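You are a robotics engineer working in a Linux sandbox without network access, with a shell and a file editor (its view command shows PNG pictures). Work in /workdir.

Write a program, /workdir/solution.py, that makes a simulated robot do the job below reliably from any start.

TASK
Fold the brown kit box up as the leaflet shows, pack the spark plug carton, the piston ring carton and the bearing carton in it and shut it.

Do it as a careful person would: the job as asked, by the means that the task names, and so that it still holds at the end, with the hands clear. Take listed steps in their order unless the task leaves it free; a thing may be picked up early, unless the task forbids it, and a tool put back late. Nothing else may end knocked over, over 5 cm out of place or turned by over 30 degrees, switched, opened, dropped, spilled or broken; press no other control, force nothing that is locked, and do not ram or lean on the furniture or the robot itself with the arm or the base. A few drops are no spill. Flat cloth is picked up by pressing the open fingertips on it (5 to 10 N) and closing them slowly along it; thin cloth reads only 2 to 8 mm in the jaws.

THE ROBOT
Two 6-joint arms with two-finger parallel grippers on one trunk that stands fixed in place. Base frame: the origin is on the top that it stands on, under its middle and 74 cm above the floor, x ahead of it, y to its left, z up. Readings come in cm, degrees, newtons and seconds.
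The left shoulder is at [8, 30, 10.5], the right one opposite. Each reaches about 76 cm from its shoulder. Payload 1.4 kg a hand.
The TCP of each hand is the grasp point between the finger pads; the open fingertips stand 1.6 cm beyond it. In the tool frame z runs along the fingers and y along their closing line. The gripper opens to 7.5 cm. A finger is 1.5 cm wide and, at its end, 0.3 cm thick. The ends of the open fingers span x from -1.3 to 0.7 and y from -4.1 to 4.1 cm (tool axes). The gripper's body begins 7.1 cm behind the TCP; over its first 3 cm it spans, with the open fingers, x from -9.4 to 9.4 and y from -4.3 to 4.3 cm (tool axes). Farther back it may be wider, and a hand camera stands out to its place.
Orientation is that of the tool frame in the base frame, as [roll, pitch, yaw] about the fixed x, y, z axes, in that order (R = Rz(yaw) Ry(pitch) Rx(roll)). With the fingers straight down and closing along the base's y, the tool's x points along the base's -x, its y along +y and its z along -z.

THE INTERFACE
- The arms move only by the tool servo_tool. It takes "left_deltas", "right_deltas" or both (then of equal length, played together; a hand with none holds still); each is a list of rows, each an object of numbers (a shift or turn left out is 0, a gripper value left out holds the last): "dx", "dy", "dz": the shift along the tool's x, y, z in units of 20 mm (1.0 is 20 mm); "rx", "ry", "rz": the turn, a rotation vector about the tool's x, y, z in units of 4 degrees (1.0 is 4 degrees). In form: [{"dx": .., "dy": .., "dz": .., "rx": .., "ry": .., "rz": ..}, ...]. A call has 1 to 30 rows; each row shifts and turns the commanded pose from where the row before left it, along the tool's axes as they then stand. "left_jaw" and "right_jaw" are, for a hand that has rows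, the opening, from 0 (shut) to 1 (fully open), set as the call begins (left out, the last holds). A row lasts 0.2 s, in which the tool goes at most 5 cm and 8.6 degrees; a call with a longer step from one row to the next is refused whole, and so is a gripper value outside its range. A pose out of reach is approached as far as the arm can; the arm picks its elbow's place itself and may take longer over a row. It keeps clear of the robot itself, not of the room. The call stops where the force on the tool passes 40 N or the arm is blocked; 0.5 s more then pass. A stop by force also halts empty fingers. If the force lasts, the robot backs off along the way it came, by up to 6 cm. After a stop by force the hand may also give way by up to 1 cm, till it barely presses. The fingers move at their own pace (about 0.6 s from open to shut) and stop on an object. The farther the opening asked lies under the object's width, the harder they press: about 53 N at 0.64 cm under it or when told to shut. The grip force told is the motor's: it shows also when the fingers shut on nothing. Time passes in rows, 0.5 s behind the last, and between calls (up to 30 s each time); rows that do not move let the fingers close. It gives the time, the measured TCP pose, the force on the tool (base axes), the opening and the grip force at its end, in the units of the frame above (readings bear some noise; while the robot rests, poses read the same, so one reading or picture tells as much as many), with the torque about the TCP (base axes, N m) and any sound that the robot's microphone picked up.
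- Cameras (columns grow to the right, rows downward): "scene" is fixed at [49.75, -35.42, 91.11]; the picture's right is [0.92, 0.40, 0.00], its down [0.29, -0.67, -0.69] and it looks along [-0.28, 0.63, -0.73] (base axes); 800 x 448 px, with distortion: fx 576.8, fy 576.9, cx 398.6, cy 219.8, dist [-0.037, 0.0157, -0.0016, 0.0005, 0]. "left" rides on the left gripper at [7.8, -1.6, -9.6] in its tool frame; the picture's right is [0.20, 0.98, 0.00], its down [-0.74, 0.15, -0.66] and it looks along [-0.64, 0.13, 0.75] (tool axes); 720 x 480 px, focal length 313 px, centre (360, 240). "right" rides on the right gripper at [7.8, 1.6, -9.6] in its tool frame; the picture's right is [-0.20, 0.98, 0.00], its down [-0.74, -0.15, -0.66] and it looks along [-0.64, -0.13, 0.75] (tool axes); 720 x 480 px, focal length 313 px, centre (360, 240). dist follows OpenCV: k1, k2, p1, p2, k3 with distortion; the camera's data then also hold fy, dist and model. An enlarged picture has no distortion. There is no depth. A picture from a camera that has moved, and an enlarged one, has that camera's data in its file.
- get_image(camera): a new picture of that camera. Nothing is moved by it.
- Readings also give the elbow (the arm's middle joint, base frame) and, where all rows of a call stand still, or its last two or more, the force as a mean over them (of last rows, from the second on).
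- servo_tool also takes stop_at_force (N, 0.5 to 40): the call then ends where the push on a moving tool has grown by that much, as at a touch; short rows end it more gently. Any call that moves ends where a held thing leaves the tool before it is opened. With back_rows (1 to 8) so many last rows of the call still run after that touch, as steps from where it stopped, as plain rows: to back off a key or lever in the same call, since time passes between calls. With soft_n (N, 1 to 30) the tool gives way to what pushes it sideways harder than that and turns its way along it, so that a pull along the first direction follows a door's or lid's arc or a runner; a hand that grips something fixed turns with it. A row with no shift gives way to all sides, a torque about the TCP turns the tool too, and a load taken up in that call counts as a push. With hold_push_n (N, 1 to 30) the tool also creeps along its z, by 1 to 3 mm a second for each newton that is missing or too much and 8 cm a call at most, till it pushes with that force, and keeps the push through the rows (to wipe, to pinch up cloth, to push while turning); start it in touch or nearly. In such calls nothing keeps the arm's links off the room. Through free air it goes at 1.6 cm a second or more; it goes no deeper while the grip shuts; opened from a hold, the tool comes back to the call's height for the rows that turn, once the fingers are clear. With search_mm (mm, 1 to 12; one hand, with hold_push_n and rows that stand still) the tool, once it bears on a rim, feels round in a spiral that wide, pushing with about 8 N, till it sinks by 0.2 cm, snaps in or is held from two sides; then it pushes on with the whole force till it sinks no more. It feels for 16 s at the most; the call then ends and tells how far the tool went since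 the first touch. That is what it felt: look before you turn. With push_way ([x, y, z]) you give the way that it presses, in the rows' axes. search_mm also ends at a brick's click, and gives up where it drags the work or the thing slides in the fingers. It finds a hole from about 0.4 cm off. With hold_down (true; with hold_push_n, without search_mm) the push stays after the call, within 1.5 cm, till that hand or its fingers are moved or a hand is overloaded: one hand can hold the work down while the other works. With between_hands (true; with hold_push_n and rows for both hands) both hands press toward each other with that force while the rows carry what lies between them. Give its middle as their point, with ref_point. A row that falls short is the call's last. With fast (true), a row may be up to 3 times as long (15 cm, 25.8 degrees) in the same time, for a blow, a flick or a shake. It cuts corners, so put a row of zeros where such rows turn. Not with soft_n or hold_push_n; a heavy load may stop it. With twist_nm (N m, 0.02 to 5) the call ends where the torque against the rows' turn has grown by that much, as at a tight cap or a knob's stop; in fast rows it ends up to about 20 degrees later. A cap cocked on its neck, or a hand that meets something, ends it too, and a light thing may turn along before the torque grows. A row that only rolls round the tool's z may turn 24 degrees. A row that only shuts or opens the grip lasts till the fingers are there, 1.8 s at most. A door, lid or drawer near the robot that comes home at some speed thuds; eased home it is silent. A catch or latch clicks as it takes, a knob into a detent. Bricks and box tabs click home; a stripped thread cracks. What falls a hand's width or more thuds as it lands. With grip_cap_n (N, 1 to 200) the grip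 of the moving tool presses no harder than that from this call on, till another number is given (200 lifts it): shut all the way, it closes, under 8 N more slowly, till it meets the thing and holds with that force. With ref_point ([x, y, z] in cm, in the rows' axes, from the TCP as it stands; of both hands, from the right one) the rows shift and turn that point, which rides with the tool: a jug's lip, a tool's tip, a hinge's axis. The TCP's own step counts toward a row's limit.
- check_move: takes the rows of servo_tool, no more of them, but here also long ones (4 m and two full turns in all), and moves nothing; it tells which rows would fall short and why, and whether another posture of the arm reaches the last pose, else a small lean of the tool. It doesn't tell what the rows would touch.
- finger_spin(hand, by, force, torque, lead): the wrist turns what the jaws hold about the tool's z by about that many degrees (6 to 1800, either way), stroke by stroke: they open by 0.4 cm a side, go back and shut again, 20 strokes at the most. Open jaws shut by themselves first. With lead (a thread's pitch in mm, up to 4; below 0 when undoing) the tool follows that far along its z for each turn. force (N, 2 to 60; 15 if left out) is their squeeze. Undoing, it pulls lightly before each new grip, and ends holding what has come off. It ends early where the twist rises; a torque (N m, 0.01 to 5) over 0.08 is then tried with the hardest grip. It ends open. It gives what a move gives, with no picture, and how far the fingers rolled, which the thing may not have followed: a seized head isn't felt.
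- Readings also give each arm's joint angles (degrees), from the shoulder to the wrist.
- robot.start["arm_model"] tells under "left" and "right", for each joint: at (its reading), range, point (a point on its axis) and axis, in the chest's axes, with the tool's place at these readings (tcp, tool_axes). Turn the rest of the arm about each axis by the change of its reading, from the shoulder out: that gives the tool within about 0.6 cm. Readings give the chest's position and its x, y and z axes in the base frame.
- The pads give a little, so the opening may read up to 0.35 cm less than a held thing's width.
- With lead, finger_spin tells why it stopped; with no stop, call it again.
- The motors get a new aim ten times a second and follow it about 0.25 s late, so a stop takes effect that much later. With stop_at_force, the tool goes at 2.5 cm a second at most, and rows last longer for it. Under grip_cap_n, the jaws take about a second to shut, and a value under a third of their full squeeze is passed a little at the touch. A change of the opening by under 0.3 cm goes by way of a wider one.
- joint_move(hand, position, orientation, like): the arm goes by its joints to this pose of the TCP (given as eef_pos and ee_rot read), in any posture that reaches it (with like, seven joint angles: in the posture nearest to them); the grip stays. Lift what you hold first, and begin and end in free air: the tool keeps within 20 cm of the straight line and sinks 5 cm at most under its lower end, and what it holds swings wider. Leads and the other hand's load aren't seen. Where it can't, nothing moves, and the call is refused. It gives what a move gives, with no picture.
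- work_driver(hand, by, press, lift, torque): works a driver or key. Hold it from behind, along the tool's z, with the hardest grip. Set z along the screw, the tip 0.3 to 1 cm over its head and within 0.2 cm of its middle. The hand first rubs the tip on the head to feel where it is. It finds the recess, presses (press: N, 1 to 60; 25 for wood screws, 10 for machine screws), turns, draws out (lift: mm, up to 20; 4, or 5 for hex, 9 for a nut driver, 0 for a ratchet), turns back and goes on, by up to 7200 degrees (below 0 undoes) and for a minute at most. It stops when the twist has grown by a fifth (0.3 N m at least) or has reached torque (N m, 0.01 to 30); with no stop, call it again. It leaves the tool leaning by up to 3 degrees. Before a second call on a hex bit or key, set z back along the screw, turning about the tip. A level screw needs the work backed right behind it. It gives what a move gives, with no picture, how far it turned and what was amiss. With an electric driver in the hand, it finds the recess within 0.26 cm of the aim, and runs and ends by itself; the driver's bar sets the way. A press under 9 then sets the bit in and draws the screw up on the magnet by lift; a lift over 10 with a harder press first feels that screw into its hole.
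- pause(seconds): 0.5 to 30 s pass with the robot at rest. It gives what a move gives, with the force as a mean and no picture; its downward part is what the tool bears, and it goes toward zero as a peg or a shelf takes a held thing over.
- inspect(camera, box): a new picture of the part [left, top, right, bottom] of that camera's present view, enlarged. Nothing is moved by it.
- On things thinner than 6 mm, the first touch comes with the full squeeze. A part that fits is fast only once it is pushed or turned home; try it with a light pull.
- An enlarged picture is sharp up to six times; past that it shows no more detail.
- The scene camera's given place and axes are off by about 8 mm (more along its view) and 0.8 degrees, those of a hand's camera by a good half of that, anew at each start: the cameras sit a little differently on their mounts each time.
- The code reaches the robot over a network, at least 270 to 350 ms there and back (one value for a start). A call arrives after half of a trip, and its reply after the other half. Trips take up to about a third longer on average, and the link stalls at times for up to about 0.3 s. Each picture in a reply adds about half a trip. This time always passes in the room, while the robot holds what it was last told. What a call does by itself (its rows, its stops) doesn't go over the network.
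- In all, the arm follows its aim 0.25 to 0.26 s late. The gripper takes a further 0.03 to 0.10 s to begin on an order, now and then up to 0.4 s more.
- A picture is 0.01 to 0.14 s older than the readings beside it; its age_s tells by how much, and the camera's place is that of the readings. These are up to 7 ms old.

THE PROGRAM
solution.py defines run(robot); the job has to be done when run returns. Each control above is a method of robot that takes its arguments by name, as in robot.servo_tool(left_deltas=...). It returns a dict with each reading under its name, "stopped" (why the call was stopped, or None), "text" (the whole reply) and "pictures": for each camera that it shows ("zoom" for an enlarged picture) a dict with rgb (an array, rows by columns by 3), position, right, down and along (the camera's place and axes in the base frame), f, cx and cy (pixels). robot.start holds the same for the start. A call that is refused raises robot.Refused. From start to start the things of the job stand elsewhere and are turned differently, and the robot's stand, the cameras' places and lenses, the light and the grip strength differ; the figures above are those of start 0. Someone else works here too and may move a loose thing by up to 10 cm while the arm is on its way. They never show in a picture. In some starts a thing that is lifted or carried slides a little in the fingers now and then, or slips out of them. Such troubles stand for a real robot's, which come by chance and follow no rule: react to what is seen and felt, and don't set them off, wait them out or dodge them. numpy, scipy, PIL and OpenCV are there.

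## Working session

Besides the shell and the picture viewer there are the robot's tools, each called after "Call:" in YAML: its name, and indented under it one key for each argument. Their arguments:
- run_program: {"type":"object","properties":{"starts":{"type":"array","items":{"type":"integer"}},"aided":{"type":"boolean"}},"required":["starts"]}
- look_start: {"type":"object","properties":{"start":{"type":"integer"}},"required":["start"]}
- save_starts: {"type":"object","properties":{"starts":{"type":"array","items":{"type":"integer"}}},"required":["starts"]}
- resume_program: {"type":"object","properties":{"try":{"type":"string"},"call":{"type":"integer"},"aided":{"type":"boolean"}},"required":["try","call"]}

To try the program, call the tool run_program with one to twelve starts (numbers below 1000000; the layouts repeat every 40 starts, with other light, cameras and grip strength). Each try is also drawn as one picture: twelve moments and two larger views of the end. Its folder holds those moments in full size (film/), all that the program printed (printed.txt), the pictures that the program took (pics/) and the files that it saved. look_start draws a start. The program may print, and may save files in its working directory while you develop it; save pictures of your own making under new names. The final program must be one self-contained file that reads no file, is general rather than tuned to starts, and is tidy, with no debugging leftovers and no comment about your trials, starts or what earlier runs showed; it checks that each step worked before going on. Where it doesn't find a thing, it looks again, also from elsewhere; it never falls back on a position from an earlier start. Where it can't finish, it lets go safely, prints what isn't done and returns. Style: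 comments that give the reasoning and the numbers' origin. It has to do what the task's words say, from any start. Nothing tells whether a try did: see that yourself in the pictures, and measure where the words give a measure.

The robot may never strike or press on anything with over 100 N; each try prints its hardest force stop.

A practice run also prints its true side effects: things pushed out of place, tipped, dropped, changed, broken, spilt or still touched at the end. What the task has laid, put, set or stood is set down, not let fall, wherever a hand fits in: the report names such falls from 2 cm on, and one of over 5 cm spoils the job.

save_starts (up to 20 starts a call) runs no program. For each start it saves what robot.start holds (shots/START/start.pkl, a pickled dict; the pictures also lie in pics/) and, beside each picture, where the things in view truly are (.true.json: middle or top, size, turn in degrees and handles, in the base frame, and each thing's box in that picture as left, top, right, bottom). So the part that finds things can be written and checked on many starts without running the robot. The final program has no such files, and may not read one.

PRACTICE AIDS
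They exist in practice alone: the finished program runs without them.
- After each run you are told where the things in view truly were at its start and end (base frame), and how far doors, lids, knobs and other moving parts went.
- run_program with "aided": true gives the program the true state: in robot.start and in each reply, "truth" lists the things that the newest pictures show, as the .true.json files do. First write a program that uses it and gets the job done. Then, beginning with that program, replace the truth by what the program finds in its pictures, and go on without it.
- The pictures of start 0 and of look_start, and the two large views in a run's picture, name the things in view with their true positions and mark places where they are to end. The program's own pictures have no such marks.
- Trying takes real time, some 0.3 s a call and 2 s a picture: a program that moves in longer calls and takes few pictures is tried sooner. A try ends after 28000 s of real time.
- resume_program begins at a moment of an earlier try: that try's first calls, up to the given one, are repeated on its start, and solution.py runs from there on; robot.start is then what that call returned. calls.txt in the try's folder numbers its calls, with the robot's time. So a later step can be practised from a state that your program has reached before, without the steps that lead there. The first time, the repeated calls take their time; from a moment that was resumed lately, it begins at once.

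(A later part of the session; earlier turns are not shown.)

```bash
cd /workdir && cat src/f_job.py src/g_run.py
```

```text
# ---------------------------------------------------------------- the job

FLIPS = (1, -1)
ORIGIN = (0, 0, 0)
SIDES = ("left side", "right side")
# A script, the ways to put the hands to the box for it, and the angles that it should leave.
Task = namedtuple("Task", "script ways outcome")
AMPLE = 3.5  # room that still suffices when the box comes to lie 2 cm or 5 degrees off
# The pole and the arms' feet; only flat card passes under them.
POSTS = vec((0, 0), *choices([5], (-36, -30, -24, 24, 30, 36)))
# Where each carton goes on the box's floor, and the heading along which the jaws close there. All keep
# 1 cm or more from one another and from where the lid's wings and flap come down.
BERTHS = {"spark plug carton": (0, 3.6, 90), "piston ring carton": (-3.4, -1.4, 0), "bearing carton": (3.5, -1.1, 0)}


def frames_of(places):
    x, y, yaw = np.reshape(places, (-1, 3)).T
    return np.array([[cos(yaw), -sin(yaw), 0 * x, x], [sin(yaw), cos(yaw), 0 * x, y],
                     [0 * x, 0 * x, 1 + 0 * x, 0 * x], [0 * x, 0 * x, 0 * x, 1 + 0 * x]]).transpose(2, 0, 1)


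def is_near(place, goal, distance, turn):
    return np.hypot(*(goal - place)[:2]) < distance and abs(wrap(goal[2] - place[2])) < turn


def holds(tilts, spots):
    """The ways to put a hand to a thing, the plainest first."""
    return [(hand, flip, tilt, spot) for tilt, spot, hand, flip in choices(tilts, spots, HANDS, FLIPS)]


def roomiest(script, ways, frame=np.eye(4), *card):
    """The first way to play a script that has ample room, else the one with the most; and that room."""
    best = (ways[0], -np.inf)
    for way in ways:
        if (room := script_room(script(*way), [frame], *card)[0]) > best[1]:
            best = (way, room)
        if room > 2.5:
            break
    return best


def slide_way(thing, goal, turn, low, high):
    """Places that lead a thing to goal, drawn in where it would reach beyond the least or the greatest x and y."""
    shift = (goal - thing.place)[:2]
    way = thing.place + np.linspace(0, 1, 3 + int(np.hypot(*shift) / 4 + abs(turn) / 10))[:, None] * (*shift, turn)
    reach = frames_of(way)[:, :2, :3] @ np.vstack(thing.at(ORIGIN).pieces()).T
    way[1:-1, :2] = np.clip(way[:, :2], low - reach.min(2), high - reach.max(2))[1:-1]
    return way


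def tray_way(tray, goal):
    return slide_way(tray, goal, wrap(goal[2] - tray.place[2]), (12, -99), (FAR_LIMIT, 99))


def plan_slide(script, ways, places):
    """The steps for as many of these places as one hold lasts, and the last of them."""
    for count in np.unique(np.geomspace(2, len(places), 8).round().astype(int))[::-1]:
        sliding = partial(script, frames=frames_of(places[:count]))
        way, room = roomiest(sliding, ways)
        if room > 1.5:
            break
    return sliding(*way), places[count - 1]


def drag_ways(box, places):
    """A pressed panel resists being turned, the less the farther it slides meanwhile. So the best spots
    for the fingertips are those with the longest way; they must also be clear of edges that stand up."""
    spots = vec(*choices((-8.5, 8.5), (-7, 0, 7)), *choices((-7, 7), [20]), *choices([0], (-12, 0, 10, 17, 24)))
    spots = spots[np.linalg.norm(spots[:, None] - box.standing()[:, :2], axis=2).min(1, initial=99) > 9.5]
    tracks = frames_of(places)[:, :2] @ np.insert(spots, [2, 2], (0, 1), 1).T
    lengths = np.linalg.norm(np.diff(tracks[:8], axis=0), axis=1).sum(0)
    order = [index for index in np.argsort(-lengths) if lengths[index] > 0.4 * lengths.max()]
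    return [way for spot in spots[order] for way in holds((0, 15, -15), [spot])]


def attempts(count, complaint):
    yield from range(count)
    raise Trouble(complaint)


def pinching(name):
    return Task(partial(pinch_up, name=name), holds((0, -10, 10), (0,) if "wing" in name else (0, -3, 3)), {name: 24})


def creasing(name, top, rest):
    """A side that is folded far over bends its ears back against the bench."""
    ears = {ear: -18 for ear in FOLDS if PANELS[ear][0] == name and top > 135}
    ways = holds((0, -12, 12, -20, 20), (0,) if "wing" in name else (0, -3, 3))
    return Task(partial(crease_over, name=name, top=top), ways, {name: rest, **ears})


class Job:
    def __init__(self, arms, eyes):
        self.arms, self.eyes = arms, eyes
        self.box = self.tray = self.tray_home = self.cartons = self.tray_hand = None
        self.wary, self.failures = True, Counter()

    # ------------------------------------------------------------ looking and acting

    def look(self, *outcomes, place=None):
        """Finds the box after a step that should have left it at place, or with one of these sets of angles."""
        guesses = [self.box.folded(angles) for angles in outcomes] if place is None else [self.box.at(place)]
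        guesses.append(self.box)
        self.keep_above(guesses)
        self.box = self.eyes.find_box(guesses, outcomes[0] if outcomes else ())
        self.keep_above([self.box])

    def keep_above(self, boxes):
        self.arms.safe_height = max(9, *(box.edge_points()[:, 2].max() + 2.5 for box in boxes))

    def check_unmoved(self, hand):
        """Someone may have moved the box while the hand was on its way. After an alarm it is looked for
        with care, so the next check is left out."""
        self.wary = not self.wary or self.eyes.glance(hand, self.box) is not None
        if not self.wary:
            raise Trouble("the box is no longer where it was")

    def play(self, steps, frame=np.eye(4), away=HANDS, check=False):
        """Plays steps in a frame; the hands that are away travel there first. Tells whether all went through."""
        arms, away, leader = self.arms, set(away), steps[0].hand
        aims = [postures(step.aims, [frame], step.hand)[0] if step.aims else [] for step in steps]
        try:
            if away:
                own = np.vstack([q for step, q in zip(steps, aims) if step.hand == leader and step.aims])
                gap = arms_gap({leader: own, OTHER[leader]: arms.posture(OTHER[leader])}).min()
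                if gap < 5 or arms.route(leader, tool_pose(own[0], leader))[1] < 1:
                    arms.park(OTHER[leader])
            for step, q in zip(steps, aims):
                hand = step.hand
                way = [tool_pose(each, hand) for each in q]
                if hand in away:
                    away.remove(hand)
                    arms.travel(hand, way[0], step.jaw)
                    if check and hand == leader:
                        self.check_unmoved(hand)
                arms.move(hand, way, step.jaw, step.grip, step.step, still=step.still)
                if step.exact:
                    arms.settle(hand)
        except Trouble as trouble:
            print("Backing off:", trouble)
            arms.back_off()
            return False
        return True

    def work(self, task, *other_outcomes):
        """Does a task in the best of its ways that has failed least, and looks at what came of it."""
        ways = sorted(task.ways, key=lambda way: self.failures[way, *task.outcome])
        way = self.make_room(task._replace(ways=ways))
        self.play(task.script(self.box.at(ORIGIN), *way), self.box.frame, check=True)
        self.look(task.outcome, *other_outcomes)
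        self.failures[way, *task.outcome] += any(self.box.angles[name] < angle - 15 for name, angle in task.outcome.items())

    # ------------------------------------------------------------ making room

    def clear_at(self, box, places, margin, slack=0):
        """Whether the box would lie clear of the robot and the leaflet at each place, and by margin of the tray."""
        outline = box.at(ORIGIN).edge_points()[::6]
        points = np.einsum("fij,nj->fni", frames_of(places)[:, :3], np.insert(outline, 3, 1, 1))
        at_post = (np.linalg.norm(points[:, :, None, :2] - POSTS, axis=3).min(2) < 7 - min(slack, 2)) & (outline[:, 2] > 0.7)
        return ~((self.tray.distance(points) < margin) | at_post | (points[..., 0] > FAR_LIMIT + min(slack, 1))).any(1)

    def box_way(self, goal, turn):
        side = SIDE[self.tray_hand]
        near, far = sorted((side * (min(side * self.tray.pieces()[0][:, 1]) - 2.5), -99 * side))
        return slide_way(self.box, goal, turn, (-8, near), (FAR_LIMIT - 0.1, far))

    def way_to(self, goal):
        """The better of the two ways round to goal, after the count of its places that are not clear."""
        turn = wrap(goal[2] - self.box.place[2])
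        turns = [turn] + [turn - np.copysign(360, turn)] * int(abs(turn) > 120)
        ways = [self.box_way(goal, turn) for turn in turns]
        return min(((np.sum(~self.clear_at(self.box, way, 1)[2:]), way) for way in ways), key=first)

    def move_box(self, goal):
        """Slides the box by a side that stands, or else under the fingertips, for as long as it comes nearer."""
        for attempt in range(8):
            before, box, places = self.box.place, self.box.at(ORIGIN), self.way_to(goal)[1]
            if walls := [name for name in SIDES if box.angles[name] > 50]:
                steps, end = plan_slide(partial(slide_box, box), holds((0, 20, -20), walls), places)
            else:
                steps, end = plan_slide(drag, drag_ways(box, places), places)
            played = self.play(steps, check=True)
            self.look(place=end)
            if is_near(self.box.place, goal, 3, 7) or played and is_near(self.box.place, before, 0.7, 2):
                return

    def move_tray(self, goal):
        for attempt in range(6):
            if is_near(self.tray.place, goal, 2, 8):
                return
            tray = self.tray
            cartons = np.vstack([carton.pieces(7)[0] for carton in self.cartons.values()])
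            ways = holds((0, 12, -12), choices((6.3, -6.3), (0, -7, 7), [0]) + choices([0], (12.3, -12.3), [90]))
            rooms = [finger_room(slide_tray(*way, [tray.frame] * 2)[1].aims[0].pose, 3.2, cartons) for way in ways]
            ways = [way for way, room in zip(ways, rooms) if room >= min(0.6, np.median(rooms))]
            steps, end = plan_slide(slide_tray, ways, tray_way(tray, goal))
            self.play(steps)
            self.tray = self.eyes.find_block(tray.at(end))
            for name, carton in self.cartons.items():
                if tray.distance(carton.frame[:3, 3]) < 0:
                    self.cartons[name] = carton.at(place_of(self.tray.frame @ np.linalg.inv(tray.frame) @ carton.frame))
        if not is_near(self.tray.place, goal, 4, 20):
            raise Trouble("the tray does not go where it should")

    def rooms_at(self, box, task, places):
        """The room that the best way to do a task has, with the box at each of these places."""
        rooms = np.zeros(len(places))
        for way in task.ways:
            short = rooms < AMPLE
            room = script_room(task.script(box, *way), frames_of(places[short]), box.standing(task.outcome))
            rooms[short] = np.maximum(rooms[short], room)
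        return rooms

    def station(self, tasks, around):
        """The place for the box that gives the arms most room for one task after another, and lies nearest."""
        boxes = list(itertools.accumulate((task.outcome for task in tasks), Box.folded, initial=self.box.at(ORIGIN)))
        places = vec(*choices(range(16, 35, 2), range(-24, 25, 2), range(-180, 180, 8)))
        costs = np.hypot(*(places - around).T[:2]) / 40 + abs(wrap(places[:, 2] - around[2])) / 120
        best = (-np.inf, self.box.place)
        for near in np.array_split(np.argsort(costs), 20):
            if best[0] > AMPLE - costs[near[0]]:
                break
            near = near[np.all([self.clear_at(box, places[near], 4.5) for box in boxes], 0)]
            worth = AMPLE - costs[near]
            for box, task in zip(boxes, tasks):
                near, worth = near[worth > best[0]], worth[worth > best[0]]
                worth = np.minimum(worth, self.rooms_at(box, task, places[near]) - costs[near])
            for index in np.argsort(-worth)[:4]:
                best = max(best, (worth[index] - self.way_to(places[near[index]])[0] / 2, places[near[index]]), key=first)
        return best[1]

    def make_room(self, task):
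        """The best way to do a task, after moving the box to where the arms have room for it."""
        for attempt in range(6):
            box = self.box.at(ORIGIN)
            way, room = roomiest(partial(task.script, box), task.ways, self.box.frame, box.standing(task.outcome))
            if room > 1.5 / (1 + attempt) and self.clear_at(box, [self.box.place], 3.5 / (1 + attempt), attempt)[0]:
                return way
            self.move_box(self.station([task], self.box.place))
        raise Trouble("there is no room for the arms")

    # ------------------------------------------------------------ the steps

    def clear_bench(self):
        """The hands can work together only in the middle, so the tray is slid aside for the while,
        crosswise before one arm. That arm gets the box's front, which is the shorter end."""
        self.box, self.tray, self.cartons = self.eyes.find_all()
        self.tray_hand = "left" if self.tray.place[1] > self.box.place[1] else "right"
        side, yaw = SIDE[self.tray_hand], self.tray.place[2]
        if min(self.tray.pieces()[0][:, 1] * side) < 23:
            self.tray_home = self.tray.place
            self.move_tray(vec(29.5, 31 * side, yaw + wrap(90 - yaw, 180)))
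            self.look()
        first_side = self.far_first(SIDES)[0]
        self.move_box(self.station([pinching(first_side), creasing(first_side, 112, 62)], vec(22, 0, self.box.place[2])))
        self.box = self.eyes.find_box([self.box], count=8)

    def lift_edge(self, name):
        for attempt in attempts(6, f"the {name} does not come off the bench"):
            if self.box.angles[name] + (name == "inner wall") * self.box.angles["wall top"] > 13:
                return
            self.work(pinching(name))

    def fold_panel(self, name, top, rest):
        """One hold cannot turn from under a flat panel to far beyond upright, so a first fold goes to 112 degrees only."""
        for attempt in attempts(6, f"the {name} does not stay up"):
            self.lift_edge(name)
            if self.box.angles[name] < 45:
                self.work(creasing(name, 112, 62))
            if self.box.angles[name] >= 45 and top > 112:
                self.work(creasing(name, top, rest))
            if self.box.angles[name] > rest - 5 - 2 * attempt:
                return

    def far_first(self, names):
        """The arms have most room at the side of the box that is turned away from them."""
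        return sorted(names, key=lambda name: -self.box.crease(name)[0, 3])

    def set_side(self, name, least, most):
        """A crease rests anywhere within some 10 degrees, and springs back by 3 from where it is led."""
        now = self.box.angles[name]
        if not least <= now <= most:
            angle = most + 1 if now < least else most - 5
            self.work(Task(partial(set_wall, name=name, angle=angle), holds((0, 20, -20, 35, -35), [0]), {name: most - 2}))

    def raise_sides(self):
        for side in self.far_first(SIDES):
            self.fold_panel(side, 155, 89)
            # The inner wall's edge can be pinched up only while there is little in the hand's way.
            self.lift_edge("inner wall")

    def fold_ear(self, name, top):
        side, ways = PANELS[name][0], choices(HANDS, FLIPS, (20, 35, 50))
        for attempt in attempts(5, f"the {name} does not stay in"):
            self.set_side(side, 76, 86)
            self.work(Task(partial(wipe_ear, name=name, top=top), ways, {side: 82, name: 92}))
            if self.box.angles[name] > 87 - 3 * attempt:
                return
            top += 3 * (self.box.angles[name] > 70)

    def fold_ears(self):
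        for (end, top), side in choices((("back", 146), ("front", 144)), HANDS):
            self.fold_ear(f"{side} {end} ear", top)

    def lock_front(self):
        ways = [(hand, SIDE[hand], -tilt * SIDE[hand]) for tilt, hand in choices((10, 0, 20), HANDS)]
        led, creased, sprung, locked = (dict(zip(FRONT, angles)) for angles in ((45, 5, 18), (25, 62, 12), (52, 63, 30), (90, 83, 97)))
        for attempt in attempts(9, "the inner wall's tabs do not click into their slots"):
            if self.box.angles["wall top"] + self.box.angles["inner wall"] > 55:
                for name in self.far_first(SIDES):
                    self.set_side(name, 88, 93)
                self.arms.heard = ""
                self.work(Task(roll_front, ways, locked), sprung)
                if "click" in self.arms.heard and self.box.angles["front wall"] > 80:
                    self.box = self.box.folded(locked)
                    return
            elif self.box.angles["front wall"] > 30:
                self.work(Task(crease_top, holds((0, 10, -10, 20, -20), (0, -2, 2)), creased))
            else:
                self.lift_edge("inner wall")
                self.work(Task(lead_front, ways, led))

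    def plan_transfer(self, name):
        """A hand, its holds at the carton and at the berth, and the carton's width between the jaws."""
        carton, berth = self.cartons[name], self.box.frame @ planar(*BERTHS[name])
        edges = self.box.edge_points()
        around = np.vstack([edges[edges[:, 2] > 1]] + [self.cartons[other].pieces(7)[0] for other in BERTHS if other != name])
        plans = []
        for hand, flip, tilt, axis, turn in choices(HANDS, FLIPS, (0, 15, -15, 30, -30), (0, 1), (0, 180)):
            width = carton.size[axis]
            ends = [Hold(carton.frame @ planar(0, 0, 90 * axis), flip, tilt), Hold(berth @ planar(0, 0, turn), flip, tilt)]
            if width < OPEN - 1.5:
                room = script_room(take(hand, ends[0], OPEN) + lay(hand, ends[1], OPEN), [np.eye(4)])[0]
                fingers = [min(1, finger_room(hold.at(0, 0, 0.5).pose, width + wider, around)) for hold, wider in zip(ends, (2, 1))]
                plans.append((min(room, 1.5) + min(room, 4) / 8 + sum(fingers) - abs(tilt) / 100, hand, *ends, width))
        return max(plans, key=first)[1:]

    def transfer(self, name):
        """Takes a carton to its berth. Tells whether it was still in the jaws when they laid it down."""
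        arms, carton = self.arms, self.cartons[name]
        hand, source, berth, width = self.plan_transfer(name)
        # From just above it the camera sees the carton best, and whether it is still there.
        found = self.play(take(hand, source, OPEN)[:1]) and spot(self.eyes.picture(hand), carton, 2, 0.5)
        if not found:
            return False
        source.frame = found.frame @ np.linalg.inv(carton.frame) @ source.frame
        if not self.play(take(hand, source, width + 2.2)[1:], away=()) or arms.opening(hand) < 1.2:
            return False
        opening = arms.opening(hand) + 1.1
        self.play([Step(hand, [berth.at(0, 0, arms.safe_height)])])
        self.wary = not self.wary or self.eyes.glance(hand, self.box) is not None
        if arms.opening(hand) < 1.2:
            return False
        if not self.wary:
            self.play(lay(hand, source, opening))
            return False
        self.cartons[name] = found.at(place_of(berth.frame @ np.linalg.inv(source.frame) @ found.frame))
        steps = lay(hand, berth, opening)
        held = self.play(steps[:2], away=()) and arms.opening(hand) > 1.2
        return self.play(steps[2:], away=()) and held

    def is_packed(self, carton):
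        """The wings come down 8.4 cm from the middle, the flap 5.6 cm before it, and the back ears stand 6.4 behind."""
        x, y, _ = apply(np.linalg.inv(self.box.frame), carton.pieces()[0]).T
        return max(abs(x)) < 7.8 and min(y) > -5.1 and max(y) < 5.8

    def pack(self, name):
        laid = False
        for attempt in range(9):
            self.cartons[name] = self.eyes.find_block(self.cartons[name])
            if laid and self.is_packed(self.cartons[name]):
                return
            self.look()
            laid = self.transfer(name)
        if not self.is_packed(self.eyes.find_block(self.cartons[name])):
            raise Trouble("it does not come to lie in the box")

    def fold_lid_edges(self):
        for name in self.far_first(("left lid wing", "right lid wing")):
            self.fold_panel(name, 158, 93)
        self.fold_panel("lid flap", 112, 52)

    def shut(self):
        ways = [(hand, flip, tilt, front_flip, front_tilt)
                for tilt, front_tilt, hand, flip, front_flip in choices((0, 20, -20), (0, 20, -20), HANDS, FLIPS, FLIPS)]
        for attempt in attempts(5, "the lid does not stay shut"):
            way = self.make_room(Task(shut_lid, ways, RAISED))
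            if self.play(raise_lid(self.box.at(ORIGIN), *way), self.box.frame, check=True):
                box, front = self.box.folded(RAISED), OTHER[way[0]]
                box = self.eyes.glance(front, box, BACK) or box
                self.play(tuck_flap(box.at(ORIGIN), front) + press_home(*way[:3]), box.frame, away=())
            self.look(*(dict(zip(BACK, angles)) for angles in ((89, 92, 88), (85, 64, 70), (40, 35, 70))))
            if self.box.angles["back wall"] + self.box.angles["lid"] > 174:
                return

    def return_tray(self):
        if self.tray_home is None:
            return
        self.tray = self.eyes.find_block(self.tray)
        way = [self.tray.at(place) for place in tray_way(self.tray, self.tray_home)]
        for attempt in range(4):
            places = self.box.place - np.arange(0, 50, 2)[:, None] * Y * SIDE[self.tray_hand]
            gaps = vec(*(min(tray.distance(self.box.at(place).edge_points()).min() for tray in way) for place in places))
            if gaps[0] > 3:
                break
            steps, end = plan_slide(shove, choices(HANDS, FLIPS), places[:np.argmax(gaps > 5) + 1])
            self.play(steps, check=True)
            self.look(place=end)
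        self.move_tray(self.tray_home)

    def steps(self):
        return [("find the things and make room", self.clear_bench),
                ("raise the sides", self.raise_sides),
                ("fold the ears in", self.fold_ears),
                ("roll the front wall over and lock it", self.lock_front),
                ("fold the lid's wings and flap", self.fold_lid_edges),
                *((f"pack the {name}", partial(self.pack, name)) for name in BERTHS),
                ("shut the lid", self.shut),
                ("put the tray back", self.return_tray)]


def run(robot):
    arms = Arms(robot)
    steps = Job(arms, Eyes(arms)).steps()
    try:
        while steps:
            steps[0][1]()
            del steps[0]
    except (Trouble, robot.Refused) as trouble:
        print(f"Stopped: {trouble}. Not done: {'; '.join(name for name, _ in steps)}.")
        arms.back_off()
    for hand in HANDS:
        with suppress(Trouble, robot.Refused):
            arms.park(hand)
```

```bash
cd /workdir && cat src/d_sight.py
```

```text
# ---------------------------------------------------------------- pictures

# Corners of a finger and of the gripper's body in the tool frame, to blank them out of the hand's own pictures.
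FINGER = vec(*[(x, y, TIP - back) for x, thick, back in (
    (0.7, 0.4, 0), (-0.7, 0.4, 0), (0.8, 2, 5.6), (-5.9, 1, 5.6), (0.8, 2, 8.7), (-8, 2, 8.7)) for y in (0, thick)])
PALM = vec(*choices((-9.4, 1), (-4.5, 4.5), (-6.8, -11)))


def drawn(pieces, shape):
    mask = np.zeros(shape, np.uint8)
    for corners in pieces:
        cv2.fillConvexPoly(mask, cv2.convexHull((16 * corners).astype(np.int32)), 1, shift=4)
    return mask


def sampled(image, pixels):
    return cv2.remap(image, pixels.astype(np.float32), None, cv2.INTER_LINEAR)


def ramp(values, middle, width):
    return np.clip((values - middle) / width, -1, 1)


def bench_colour(rgb):
    """Nearly all that is not bench is warmer than it, so the bench lies low in the order of warmth."""
    colours = rgb[::4, ::4].reshape(-1, 3) + 3.0
    colours = colours[(colours.max(1) < 235) & (colours.max(1) > 60)]
    colours /= colours.mean(1, keepdims=True)
    order = np.argsort(colours[:, 0] - colours[:, 2])
    return np.median(colours[order[len(order) // 7:len(order) // 3]], 0)


def camera_pose(picture):
    axes = Rotation.from_matrix(np.c_[picture["right"], picture["down"], picture["along"]]).as_matrix()
    return pose(axes, picture["position"])


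class Lens:
    """A hand's camera as it is said to sit on the tool."""

    def __init__(self, picture, tool):
        self.mount = np.linalg.inv(tool) @ camera_pose(picture)
        self.focal, self.centre = picture["f"], vec(picture["cx"], picture["cy"]) - 0.5
        self.shape = picture["rgb"].shape[:2]

    def pixels(self, points):
        return points[..., :2] / np.maximum(points[..., 2:], 0.5) * self.focal + self.centre

    def past_gripper(self, opening):
        finger = FINGER + opening / 2 * Y
        parts = [self.pixels(apply(np.linalg.inv(self.mount), part)) for part in (PALM, finger, finger * (1, -1, 1))]
        return cv2.erode(1 - drawn(parts, self.shape), np.ones((27, 27)))


class View:
    """One picture. Free is where the robot does not show in it."""

    def __init__(self, picture, lens, grey, arms, hand):
        self.rgb = cv2.GaussianBlur(picture["rgb"].astype(np.float32), (0, 0), 0.8)
        self.lens, self.grey, self.hand = lens, grey, hand
        self.reading = joints(camera_pose(picture) @ np.linalg.inv(lens.mount), hand)
        self.camera, self.colours = arms.pose(hand) @ lens.mount, {}
        self.free = lens.past_gripper(arms.opening(hand))
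        for arm in HANDS:
            centres = apply(np.linalg.inv(self.camera), ball_centres(arms.posture(arm), arm)[0])
            for centre, radius, link in zip(centres, BALL_RADIUS, BALL_LINK):
                if centre[2] > max(radius, np.hypot(*centre[:2]) / 2) and (arm != hand or link < 4):
                    size = 1.15 * radius * lens.focal * np.linalg.norm(centre) / centre[2] ** 2
                    cv2.circle(self.free, lens.pixels(centre).astype(int).tolist(), int(size), 0, -1)
        self.free = cv2.erode(self.free, np.ones((9, 9)), borderValue=0)

    def pixels(self, points):
        return self.lens.pixels((points - self.camera[:3, 3]) @ self.camera[:3, :3])

    def shows(self, colour):
        """For each pixel, from -1 (not this colour) to 1; 0 where it cannot tell. With the bench taken as grey,
        card has a warmth of 0.12 or more in any light until it is overexposed."""
        if colour not in self.colours:
            balanced = (self.rgb + 3) / self.grey
            red, green, blue = np.moveaxis(balanced / balanced.sum(2, keepdims=True), 2, 0)
            glare = ramp(self.rgb[..., 0], max(np.percentile(self.rgb[..., 0], 97), 235) - 8, 6)
            signs = {"brown": np.maximum(ramp(red - blue, 0.06, 0.03), np.minimum(glare, 0.4)),
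                     "yellow": ramp(np.minimum(red, 2 * green - red) - blue, 0.085, 0.04),
                     "blue": ramp(np.minimum(blue - red, 2 * (blue - green)), 0.05, 0.03),
                     "green": ramp(green - np.maximum(red, blue), 0.035, 0.02)}
            if colour == "black":  # the tray is darker than the bench round it and, unlike a shadow, less green
                plain = np.float32(self.free * (np.max(list(signs.values()), 0) < 0))
                tone = np.log(self.rgb.sum(2) + 10) + 70 * cv2.blur(green, (7, 7))
                around = cv2.blur(tone * plain, (301, 301)) / (cv2.blur(plain, (301, 301)) + 1e-6)
                sign = np.where(plain, ramp(around - tone, 0.25, 0.2), -0.3 * signs["brown"])
            else:
                sign = signs[colour]
            if colour != "brown":  # closes up the cartons' print
                sign = cv2.morphologyEx(sign, cv2.MORPH_CLOSE, np.ones((9, 9)))
            self.colours[colour] = np.float32(sign * self.free)
        return self.colours[colour]

    def edges_of(self, box):
        """The edge samples in sight, each on the face that is turned to the camera: their panels,
        their places on the blank, their pixels and the way out of the panel in the picture."""
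        to_panels = np.linalg.inv(vec(*box.panels.values()))
        eyes = to_panels[:, :3] @ self.camera[:, 3] - CARD / 2 * Z
        inner = eyes[EDGE_PANEL, 2] > 0
        points = EDGE_POINT - 0.12 * (inner & (EDGE_CREASE > 0))[:, None] * EDGE_OUTWARD
        points[:, 2] = CARD * inner
        places = box.edge_points(EDGE_PANEL, points)
        pixels = self.pixels(places)
        seen = (sampled(self.free, pixels[None])[0] > 0) & (vec(90, *box.angles.values())[EDGE_CREASE] > 45)
        for number, (to_panel, eye, panel) in enumerate(zip(to_panels, eyes, PANELS.values())):
            local = apply(to_panel, places[seen]) - CARD / 2 * Z
            share = local[:, 2] / (local[:, 2] - eye[2])
            crossing = (local + share[:, None] * (eye - local))[:, :2]
            seen[seen] = (EDGE_PANEL[seen] == number) | (abs(share - 0.5) > 0.5) | ~within(panel[3], crossing, 0.1)
        panel, points, pixels, outward = EDGE_PANEL[seen], points[seen], pixels[seen], EDGE_OUTWARD[seen] / 100
        along, out = (self.pixels(box.edge_points(panel, points + way)) - pixels
                      for way in (outward[:, (1, 0, 2, 3)] * (-1, 1, 0, 0), outward))
        normals = along[:, ::-1] * (1, -1) / np.linalg.norm(along, axis=1)[:, None]
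        return panel, points, pixels, normals * np.sign((normals * out).sum(1))[:, None]

    def nearest_edges(self, pixels, normals, reach):
        """How far along each normal the clearest edge near by lies, and how clear it is, from 0 to 1.
        Cut edges and slits are dark, so a step to the darker counts more."""
        steps = np.arange(-reach - 2, reach + 2.1, 0.5)
        profiles = sampled(self.rgb, np.clip(pixels[:, None] + normals[:, None] * steps[:, None],
                                             0, np.flip(self.free.shape) - 1))
        slopes = (profiles[:, 4:] - profiles[:, :-4]) / (profiles[..., 0].mean(1)[:, None, None] + 50)
        strength = np.linalg.norm(slopes, axis=2) * np.where(slopes[..., 0] < 0, 1, 0.5)
        peaks = (strength * (strength == ndimage.maximum_filter1d(strength, 5)))[:, 2:-2]
        best = np.argmax(peaks ** 0.5 * np.exp(-0.7 * (steps[4:-4] / reach) ** 2), 1)
        return steps[4:-4][best], ramp(peaks[np.arange(len(best)), best], 0.06, 0.03) / 2 + 0.5

    def likeness(self, box):
        """Square centimetres of card that the box would explain, and edge samples borne out, less those that are not."""
        covered = drawn(map(self.pixels, box.pieces()), self.free.shape)
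        scale = np.linalg.norm((self.camera - box.frame)[:3, 3]) / self.lens.focal
        area = cv2.mean(self.shows("brown"), covered)[0] * cv2.countNonZero(covered) * scale ** 2
        *_, pixels, normals = self.edges_of(box)
        if not len(pixels):
            return area
        offsets, clear = self.nearest_edges(pixels, normals, 3)
        return area + np.sum(clear / (1 + (offsets / 3) ** 2) - 0.4)


def locate(views, thing, spread, turns, cell):
    """Where, within spread of its place, the thing covers most of its colour and has least of it round about,
    and how well, up to 1; then the next best places. The pictures are laid flat on the bench for that."""
    reach = int(np.linalg.norm(np.vstack(thing.pieces()) - thing.frame[:3, 3], axis=1).max() * 1.2 / cell) + 8
    count = int(spread / cell)
    steps = cell * np.arange(-count - reach, count + reach + 1)
    middle = vec(*thing.place[:2], thing.level)
    cells = middle + np.stack([*np.meshgrid(steps, steps), np.zeros((len(steps),) * 2)], 2)
    scores = np.zeros((len(turns), 2 * count + 1, 2 * count + 1), np.float32)
    for view in views:
        flat = sampled(view.shows(thing.colour), view.pixels(cells))
        # In a wide search the line of sight is not known yet; then the thing is taken as seen from above.
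        eye = view.camera[:3, 3] - middle if spread < 20 else 1000 * Z
        for score, turn in zip(scores, turns):
            rays = [piece - middle - eye for piece in thing.at(thing.place + turn * Z).pieces()]
            shape = drawn([(eye + ray * eye[2] / np.maximum(-ray[:, 2:], 1))[:, :2] / cell + reach for ray in rays],
                          (2 * reach + 1,) * 2)
            rim = cv2.dilate(shape, np.ones((5, 5))) - shape
            pattern = np.float32(shape - rim * min(1.0, 0.8 * shape.sum() / rim.sum()))
            score += cv2.matchTemplate(flat, pattern / abs(pattern).sum(), cv2.TM_CCORR)
    while True:
        turn, y, x = np.unravel_index(np.argmax(scores), scores.shape)
        yield thing.at(thing.place + ((x - count) * cell, (y - count) * cell, turns[turn])), scores.max()
        scores[abs(wrap(turns - turns[turn], thing.period)) < 50, max(y - 15, 0):y + 16, max(x - 15, 0):x + 16] = -9


def search(views, thing):
    """The likeliest places of a thing on the whole bench."""
    size = np.ptp(np.vstack(thing.pieces()), axis=0).max()
    places = locate(views, thing.at((26, 0, 0)), 66, np.arange(-180, 180, 10), 0.5 + size / 70)
    return [found for found, _ in itertools.islice(places, 60) if 3 < found.place[0] < FAR_LIMIT + 3][:10] or [thing]


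def spot(view, block, spread, least=0.42):
    """The tray or a carton, if the picture shows it that well within spread of where it was."""
    turn = min(10 * spread, 90)
    found, _ = next(locate([view], block, spread, np.arange(-turn, turn + 1, 10), 0.4))
    found, score = next(locate([view], found, 1.5, np.arange(-12, 13, 1.5), 0.15))
    return found if score > least else None


def best_angles(view, box, names):
    """Tries each of these creases through its range, with a little favour for the angle that was expected."""
    expected = box.angles
    for name in names + names[:-1]:
        low = -45 if "ear" in name else -3
        box = max((box.folded({name: angle}) for angle in (box.angles[name], *range(low, 126, 3))),
                  key=lambda each: view.likeness(each) - min(abs(each.angles[name] - expected[name]) / 8, 4))
    return box


# ---------------------------------------------------------------- keeping track

# What is estimated. For each arm the errors of its joints' zeros, of its root and of its camera's seat;
# the box's place and folds; and the play of the joints in the newest picture.
ARM = {"left": slice(0, 18), "right": slice(18, 36)}
PLACE, ANGLES, PLAY = slice(36, 39), slice(39, 53), slice(53, 59)
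ARM_ERRORS = (1, 1, 1, 2.2, 2.2, 3) + (0.5,) * 3 + (0.6,) * 3 + (0.4,) * 3 + (0.3,) * 3
ANYWHERE = (10, 10, 30)
Fit = namedtuple("Fit", "state covariance box seen borne surprise")


def view_postures():
    """A spread of postures for looking; the wrist's pitch is drawn in place of its joint."""
    q = np.random.default_rng(0).uniform((-45, -20, 30, -15, 40, -100), (85, 70, 135, 55, 140, 100), (30000, 6))
    q[:, 3] = 180 - q[:, 1:4].sum(1)
    q = q[own_room(q, "left") > 2.5]
    return q, link_frames(q, "left")[:, 6, 2] @ vec(0, 0, TIP, 1)


class Eyes:
    """Finds things with the hands' cameras. Every picture of the box also tells of the arms' errors, which a
    Kalman filter gathers, so the hands get more exact as the work goes on."""

    def __init__(self, arms):
        self.arms = arms
        self.state, self.covariance = np.zeros(PLAY.stop), np.diag(vec(*2 * ARM_ERRORS, *23 * (1,)) ** 2)
        self.state[[10, 28]] = -0.6  # both roots are pitched alike by the arms' weight
        self.postures, self.heights = view_postures()
        pictures = arms.robot.start["pictures"]
        self.lenses = {hand: Lens(pictures[hand], arms.sent[hand]) for hand in HANDS}
        self.first_pictures = {hand: [pictures[hand]["rgb"]] for hand in HANDS}
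        self.greys = {}

    def aim_view(self, view, state):
        errors = state[ARM[view.hand]]
        view.camera = true_pose(view.reading + state[PLAY], errors, view.hand) @ view.lens.mount @ misplaced(errors[12:])

    def picture(self, hand):
        picture = self.arms.robot.get_image(camera=hand)["pictures"][hand]
        pictures = self.first_pictures[hand]
        if len(pictures) < 7 and self.arms.opening(hand) > OPEN - 0.1:
            pictures.append(picture["rgb"])
            self.greys[hand] = np.median([bench_colour(rgb) for rgb in pictures], 0)
            if len(pictures) == 7:
                self.seat_camera(hand)
        view = View(picture, self.lenses[hand], self.greys[hand], self.arms, hand)
        self.state[PLAY] = 0
        self.aim_view(view, self.state)
        return view

    def seat_camera(self, hand):
        """Learns how the camera sits from the fingertips: their outline is what all pictures have in common."""
        slopes = [ndimage.gaussian_gradient_magnitude(np.log(rgb.mean(2) + 10), 0.8) for rgb in self.first_pictures[hand]]
        labels = ndimage.label(np.median(slopes, 0) > 0.035, np.ones((3, 3)))[0]
        outline = np.argwhere((labels > 0) & (np.bincount(labels.ravel())[labels] > 200))[:, ::-1]
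        lens = self.lenses[hand]

        def tips(state):
            return lens.pixels(apply(np.linalg.inv(lens.mount @ misplaced(state[ARM[hand]][12:])),
                                     [(0.6, y, TIP) for y in (-3.85, 3.85)]))

        found = []
        for tip in tips(self.state):
            near = outline[abs(outline - tip).max(1) < 35]
            found.append(near[near[:, 1] < near[0, 1] + 3].mean(0) if len(near) else tip + 99)
        miss = (found - tips(self.state)).ravel()
        slope = np.array([(tips(self.state + nudge) - tips(self.state)).ravel() / 0.01 for nudge in 0.01 * np.eye(PLAY.stop)]).T
        weight = np.linalg.inv(slope @ self.covariance @ slope.T + 4 * np.eye(4))
        if miss @ weight @ miss < 25:
            gain = self.covariance @ slope.T @ weight
            self.believe(self.state + gain @ miss, self.covariance - gain @ slope @ self.covariance)

    def believe(self, state, covariance):
        self.state, self.covariance = state, covariance
        self.arms.errors = {hand: state[ARM[hand]] for hand in HANDS}

    def forget(self, part, spread):
        """Takes a part of the state as known to within spread, whatever was seen before."""
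        index = np.arange(PLAY.stop)[part]
        self.covariance[index] = self.covariance[:, index] = 0
        self.covariance[index, index] = np.square(spread)

    def best_view(self, hand, points, weights, used, variety):
        """The worth and the posture of the best view of weighted points: from above, near at hand,
        past the other arm, and unlike the postures used."""
        arms, lens, other = self.arms, self.lenses[hand], OTHER[hand]
        q = self.postures[self.heights > arms.safe_height + 1]
        if arms.height(hand) > arms.safe_height:
            q = np.vstack([q, arms.posture(hand)])
        cameras = link_frames(q, hand)[:, 6] * (1, SIDE[hand], 1, 1) @ lens.mount
        rays = points - cameras[:, None, :, 3]
        lengths = np.linalg.norm(rays, axis=2)
        pixels = np.clip(lens.pixels(rays @ cameras[:, :, :3]), 0, np.flip(lens.shape) - 1).astype(int)
        free = cv2.erode(lens.past_gripper(arms.opening(hand)), np.ones((21, 21)), borderValue=0)
        seen = (free[pixels[..., 1], pixels[..., 0]] * np.clip(-3 * rays[..., 2] / lengths - 0.9, 0, 1)
                * np.minimum(1, 32 / lengths) * weights / np.sum(weights))
        cost = abs(q - arms.posture(hand)).max(1) / 700
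        if used:
            cost -= variety * np.minimum(np.linalg.norm((q[:, None] - used) * (1, 1, 1, 1, 1, 0.6), axis=2).min(1) / 90, 1)
        best = np.argsort(cost - seen.sum(1))[:300]
        balls = ball_centres(arms.posture(other), other) - cameras[best, None, :, 3]
        along = np.clip(rays[best] @ balls.transpose(0, 2, 1) / lengths[best, :, None] ** 2, 0, 1)
        hidden = (np.linalg.norm(along[..., None] * rays[best, :, None] - balls[:, None], axis=3) < BALL_RADIUS + 1).any(2)
        worth = (seen[best] * ~hidden).sum(1) - cost[best] - 9 * (arms_gap({hand: q[best], other: arms.posture(other)}) < 5)
        return worth.max(), q[best[np.argmax(worth)]], hand

    def view_of(self, points, weights=None, hands=HANDS, used=None, variety=0.4):
        """Brings a camera to where it sees the points. A hand that is still low over the work either
        takes the picture or gets out of it."""
        arms, used = self.arms, {} if used is None else used
        weights = np.ones(len(points)) if weights is None else weights
        low = [hand for hand in HANDS if arms.height(hand) < arms.safe_height + 0.6]

        def best(hands):
            return max((self.best_view(hand, points, weights, used.get(hand), variety) for hand in hands),
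                       key=lambda view: view[0] + 0.1 * (view[2] in low))

        _, q, hand = best(hands)
        if OTHER[hand] in low or arms.route(hand, tool_pose(q, hand))[1] < 1:
            arms.park(OTHER[hand])
            q = best([hand])[1]
        if abs(q - arms.posture(hand)).max() > 0.1:
            arms.travel(hand, tool_pose(q, hand))
        used.setdefault(hand, []).append(q)
        return self.picture(hand)

    def survey(self):
        """Pictures of all that the arms can reach of the bench."""
        points, views = vec(*choices(range(12, 41, 4), range(-62, 63, 4), [0])), []
        weights = np.ones(len(points))
        for hand in 3 * HANDS:
            views.append(self.view_of(points, weights * (1 + (points[:, 1] * SIDE[hand] > 0)), [hand]))
            weights[sampled(views[-1].free, views[-1].pixels(points)[None])[0] > 0] /= 8
        return views

    def fit(self, view, state, box, mean, reaches, skipped=()):
        """Draws the box's edges to those of the picture, searching less widely each round (Gauss-Newton)."""
        state, prior = state.copy(), np.linalg.inv(self.covariance)
        state[PLACE], state[ANGLES] = box.place, list(box.angles.values())
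        mean = mean.copy()
        mean[ANGLES] = state[ANGLES]
        varied = np.r_[ARM[view.hand], PLACE.start:PLAY.stop]

        def box_for(state):
            self.aim_view(view, state)
            return Box(state[PLACE], dict(zip(FOLDS, state[ANGLES])))

        for reach in reaches:
            panel, points, pixels, normals = view.edges_of(box_for(state))
            if len(panel) < 40:
                return None
            offsets, clear = view.nearest_edges(pixels, normals, reach)
            slopes = np.zeros((len(panel), len(state)))
            for index in varied:
                nudged = box_for(state + 0.01 * (np.arange(len(state)) == index))
                slopes[:, index] = ((view.pixels(nudged.edge_points(panel, points)) - pixels) * normals).sum(1) / 0.01
            # Neighbouring samples err alike, so each counts as if it were 2.5 pixels off.
            weights = clear / (1 + (3 * offsets / reach) ** 2) / max(2.5, reach / 2) ** 2
            weights[swung_by(skipped)[panel]] = 0
            covariance = np.linalg.inv(prior + slopes.T * weights @ slopes)
            state += covariance @ (slopes.T @ (weights * offsets) + prior @ (mean - state))
        seen, borne = (np.bincount(panel, each, len(PANELS)) for each in (None, clear * (abs(offsets) < 2.1)))
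        miss = (state - mean) * (np.arange(len(state)) < PLACE.stop)
        return Fit(state, covariance, box_for(state), seen, borne, miss @ prior @ miss)

    def match(self, view, guesses, names, spreads=(0, 12)):
        """The best fit that starts from one of the guesses, or from the card near it, if the picture bears it out.
        Names are the creases that may have changed a lot."""
        self.forget(PLAY, 0.25)
        fits = []
        for spread, guess in choices(spreads, guesses):
            self.forget(ANGLES, [10 if name in names else 0.3 + min(abs(angle) / 15, 2) for name, angle in guess.angles.items()])
            self.aim_view(view, self.state)
            mean = self.state.copy()
            mean[PLACE] = guess.place
            box = next(locate([view], guess, spread, np.arange(-36, 37, 3), 0.5))[0] if spread else guess
            fit = self.fit(view, mean, box, mean, (20, 14, 9, 6, 4), names)
            fit = fit and self.fit(view, fit.state, best_angles(view, fit.box, names), mean, (6, 4, 3, 3))
            # Edges of card against card show less well than those against the bench.
            least = 0.62 if max(guess.angles.values()) > 45 else 0.78
            if fit and fit.borne.sum() > least * fit.seen.sum() and fit.surprise < 40:
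                fits.append((view.likeness(fit.box), fit))
                if fit.borne.sum() > (least + 0.13) * fit.seen.sum() and not doubtful(fit, names):
                    break
        return max(fits, key=first)[1] if fits else None

    def search_box(self, box, views):
        """Wood can pass for card, and the blank for itself turned round, so the edges decide."""
        self.forget(PLACE, ANYWHERE)
        fits = [self.match(view, [guess], [], [0]) for guess in search(views, box) for view in views]
        fits = [(fit.borne.sum() - 0.7 * fit.seen.sum(), fit.box) for fit in fits if fit]
        return max(fits, key=first)[1] if fits else search(views, box)[0]

    def find_box(self, guesses, names=(), count=1):
        """Looks, from count sides or more, till the box's place and the named creases are sure."""
        used, names, good = {}, list(names), 0
        self.forget(PLACE, ANYWHERE)
        for attempt in range(count + 6):
            if attempt == 4 and not good:
                guesses = [self.search_box(guesses[0], self.survey()), *guesses]
                names = names or [name for name in FOLDS if guesses[0].angles[name] > 8]
            wanted = swung_by(names)[EDGE_PANEL[EDGE_CREASE == 0][::5]]
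            view = self.view_of(guesses[0].edge_points()[EDGE_CREASE == 0][::5], wanted + 0.7 * wanted.mean() + 0.01,
                                [HANDS[attempt % 2]] if count > 1 else HANDS, used)
            if fit := self.match(view, guesses, names):
                self.believe(fit.state, fit.covariance)
                names, good = doubtful(fit, names), good + 1
                guesses = [fit.box.folded({name: guess.angles[name] for name in names}) for guess in guesses[:1 + bool(names)]]
                if good >= count + 2 * bool(names):
                    return fit.box
        if good:
            return guesses[0]
        raise Trouble("the box is not to be seen")

    def glance(self, hand, box, names=()):
        """The box as this hand sees it from where it is, or None if it is not about where it was."""
        self.forget(PLACE, (0.7, 0.7, 2))
        view = self.picture(hand)
        if len(view.edges_of(box)[0]) < 60:
            return box
        fit = self.match(view, [box], list(names), [0])
        return fit and fit.box

    def find_block(self, block):
        """Looks where the tray or a carton was last, then from another side, then all over the bench."""
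        used, guesses = {}, [block, block]
        for attempt in range(6):
            if attempt == 2:
                guesses += 4 * search(self.survey(), block)[:3]
            around = Block(block.colour, block.size + (7, 7, 0), guesses[attempt].place)
            if found := spot(self.view_of(around.pieces(4)[0], used=used), guesses[attempt], 14):
                return found
        raise Trouble(f"the {block.colour} {'carton' if block.foot else 'tray'} is not to be seen")

    def find_all(self):
        """The blank, the tray and the cartons. The blank comes first, since it shows how to read the other pictures."""
        views = self.survey()
        box = self.find_box([self.search_box(Box((0, 0, 0)), views)], count=6)
        for view in views:
            self.aim_view(view, self.state)
        cartons = {name: self.find_block(search(views, carton)[0]) for name, carton in CARTONS.items()}
        middle = np.median([carton.place for carton in cartons.values()], 0)
        tray, _ = next(locate(views, TRAY.at(middle), 12, np.arange(-90, 90, 10), 0.5))
        return box, self.find_block(tray), cartons


def doubtful(fit, names):
    """The creases whose angle the picture does not settle."""
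    spreads = np.sqrt(np.diag(fit.covariance)[ANGLES])
    return [name for name, spread, seen, borne in zip(FOLDS, spreads, fit.seen[1:], fit.borne[1:])
            if name in names and (spread > 3 or borne < max(8, 0.55 * seen))]
```

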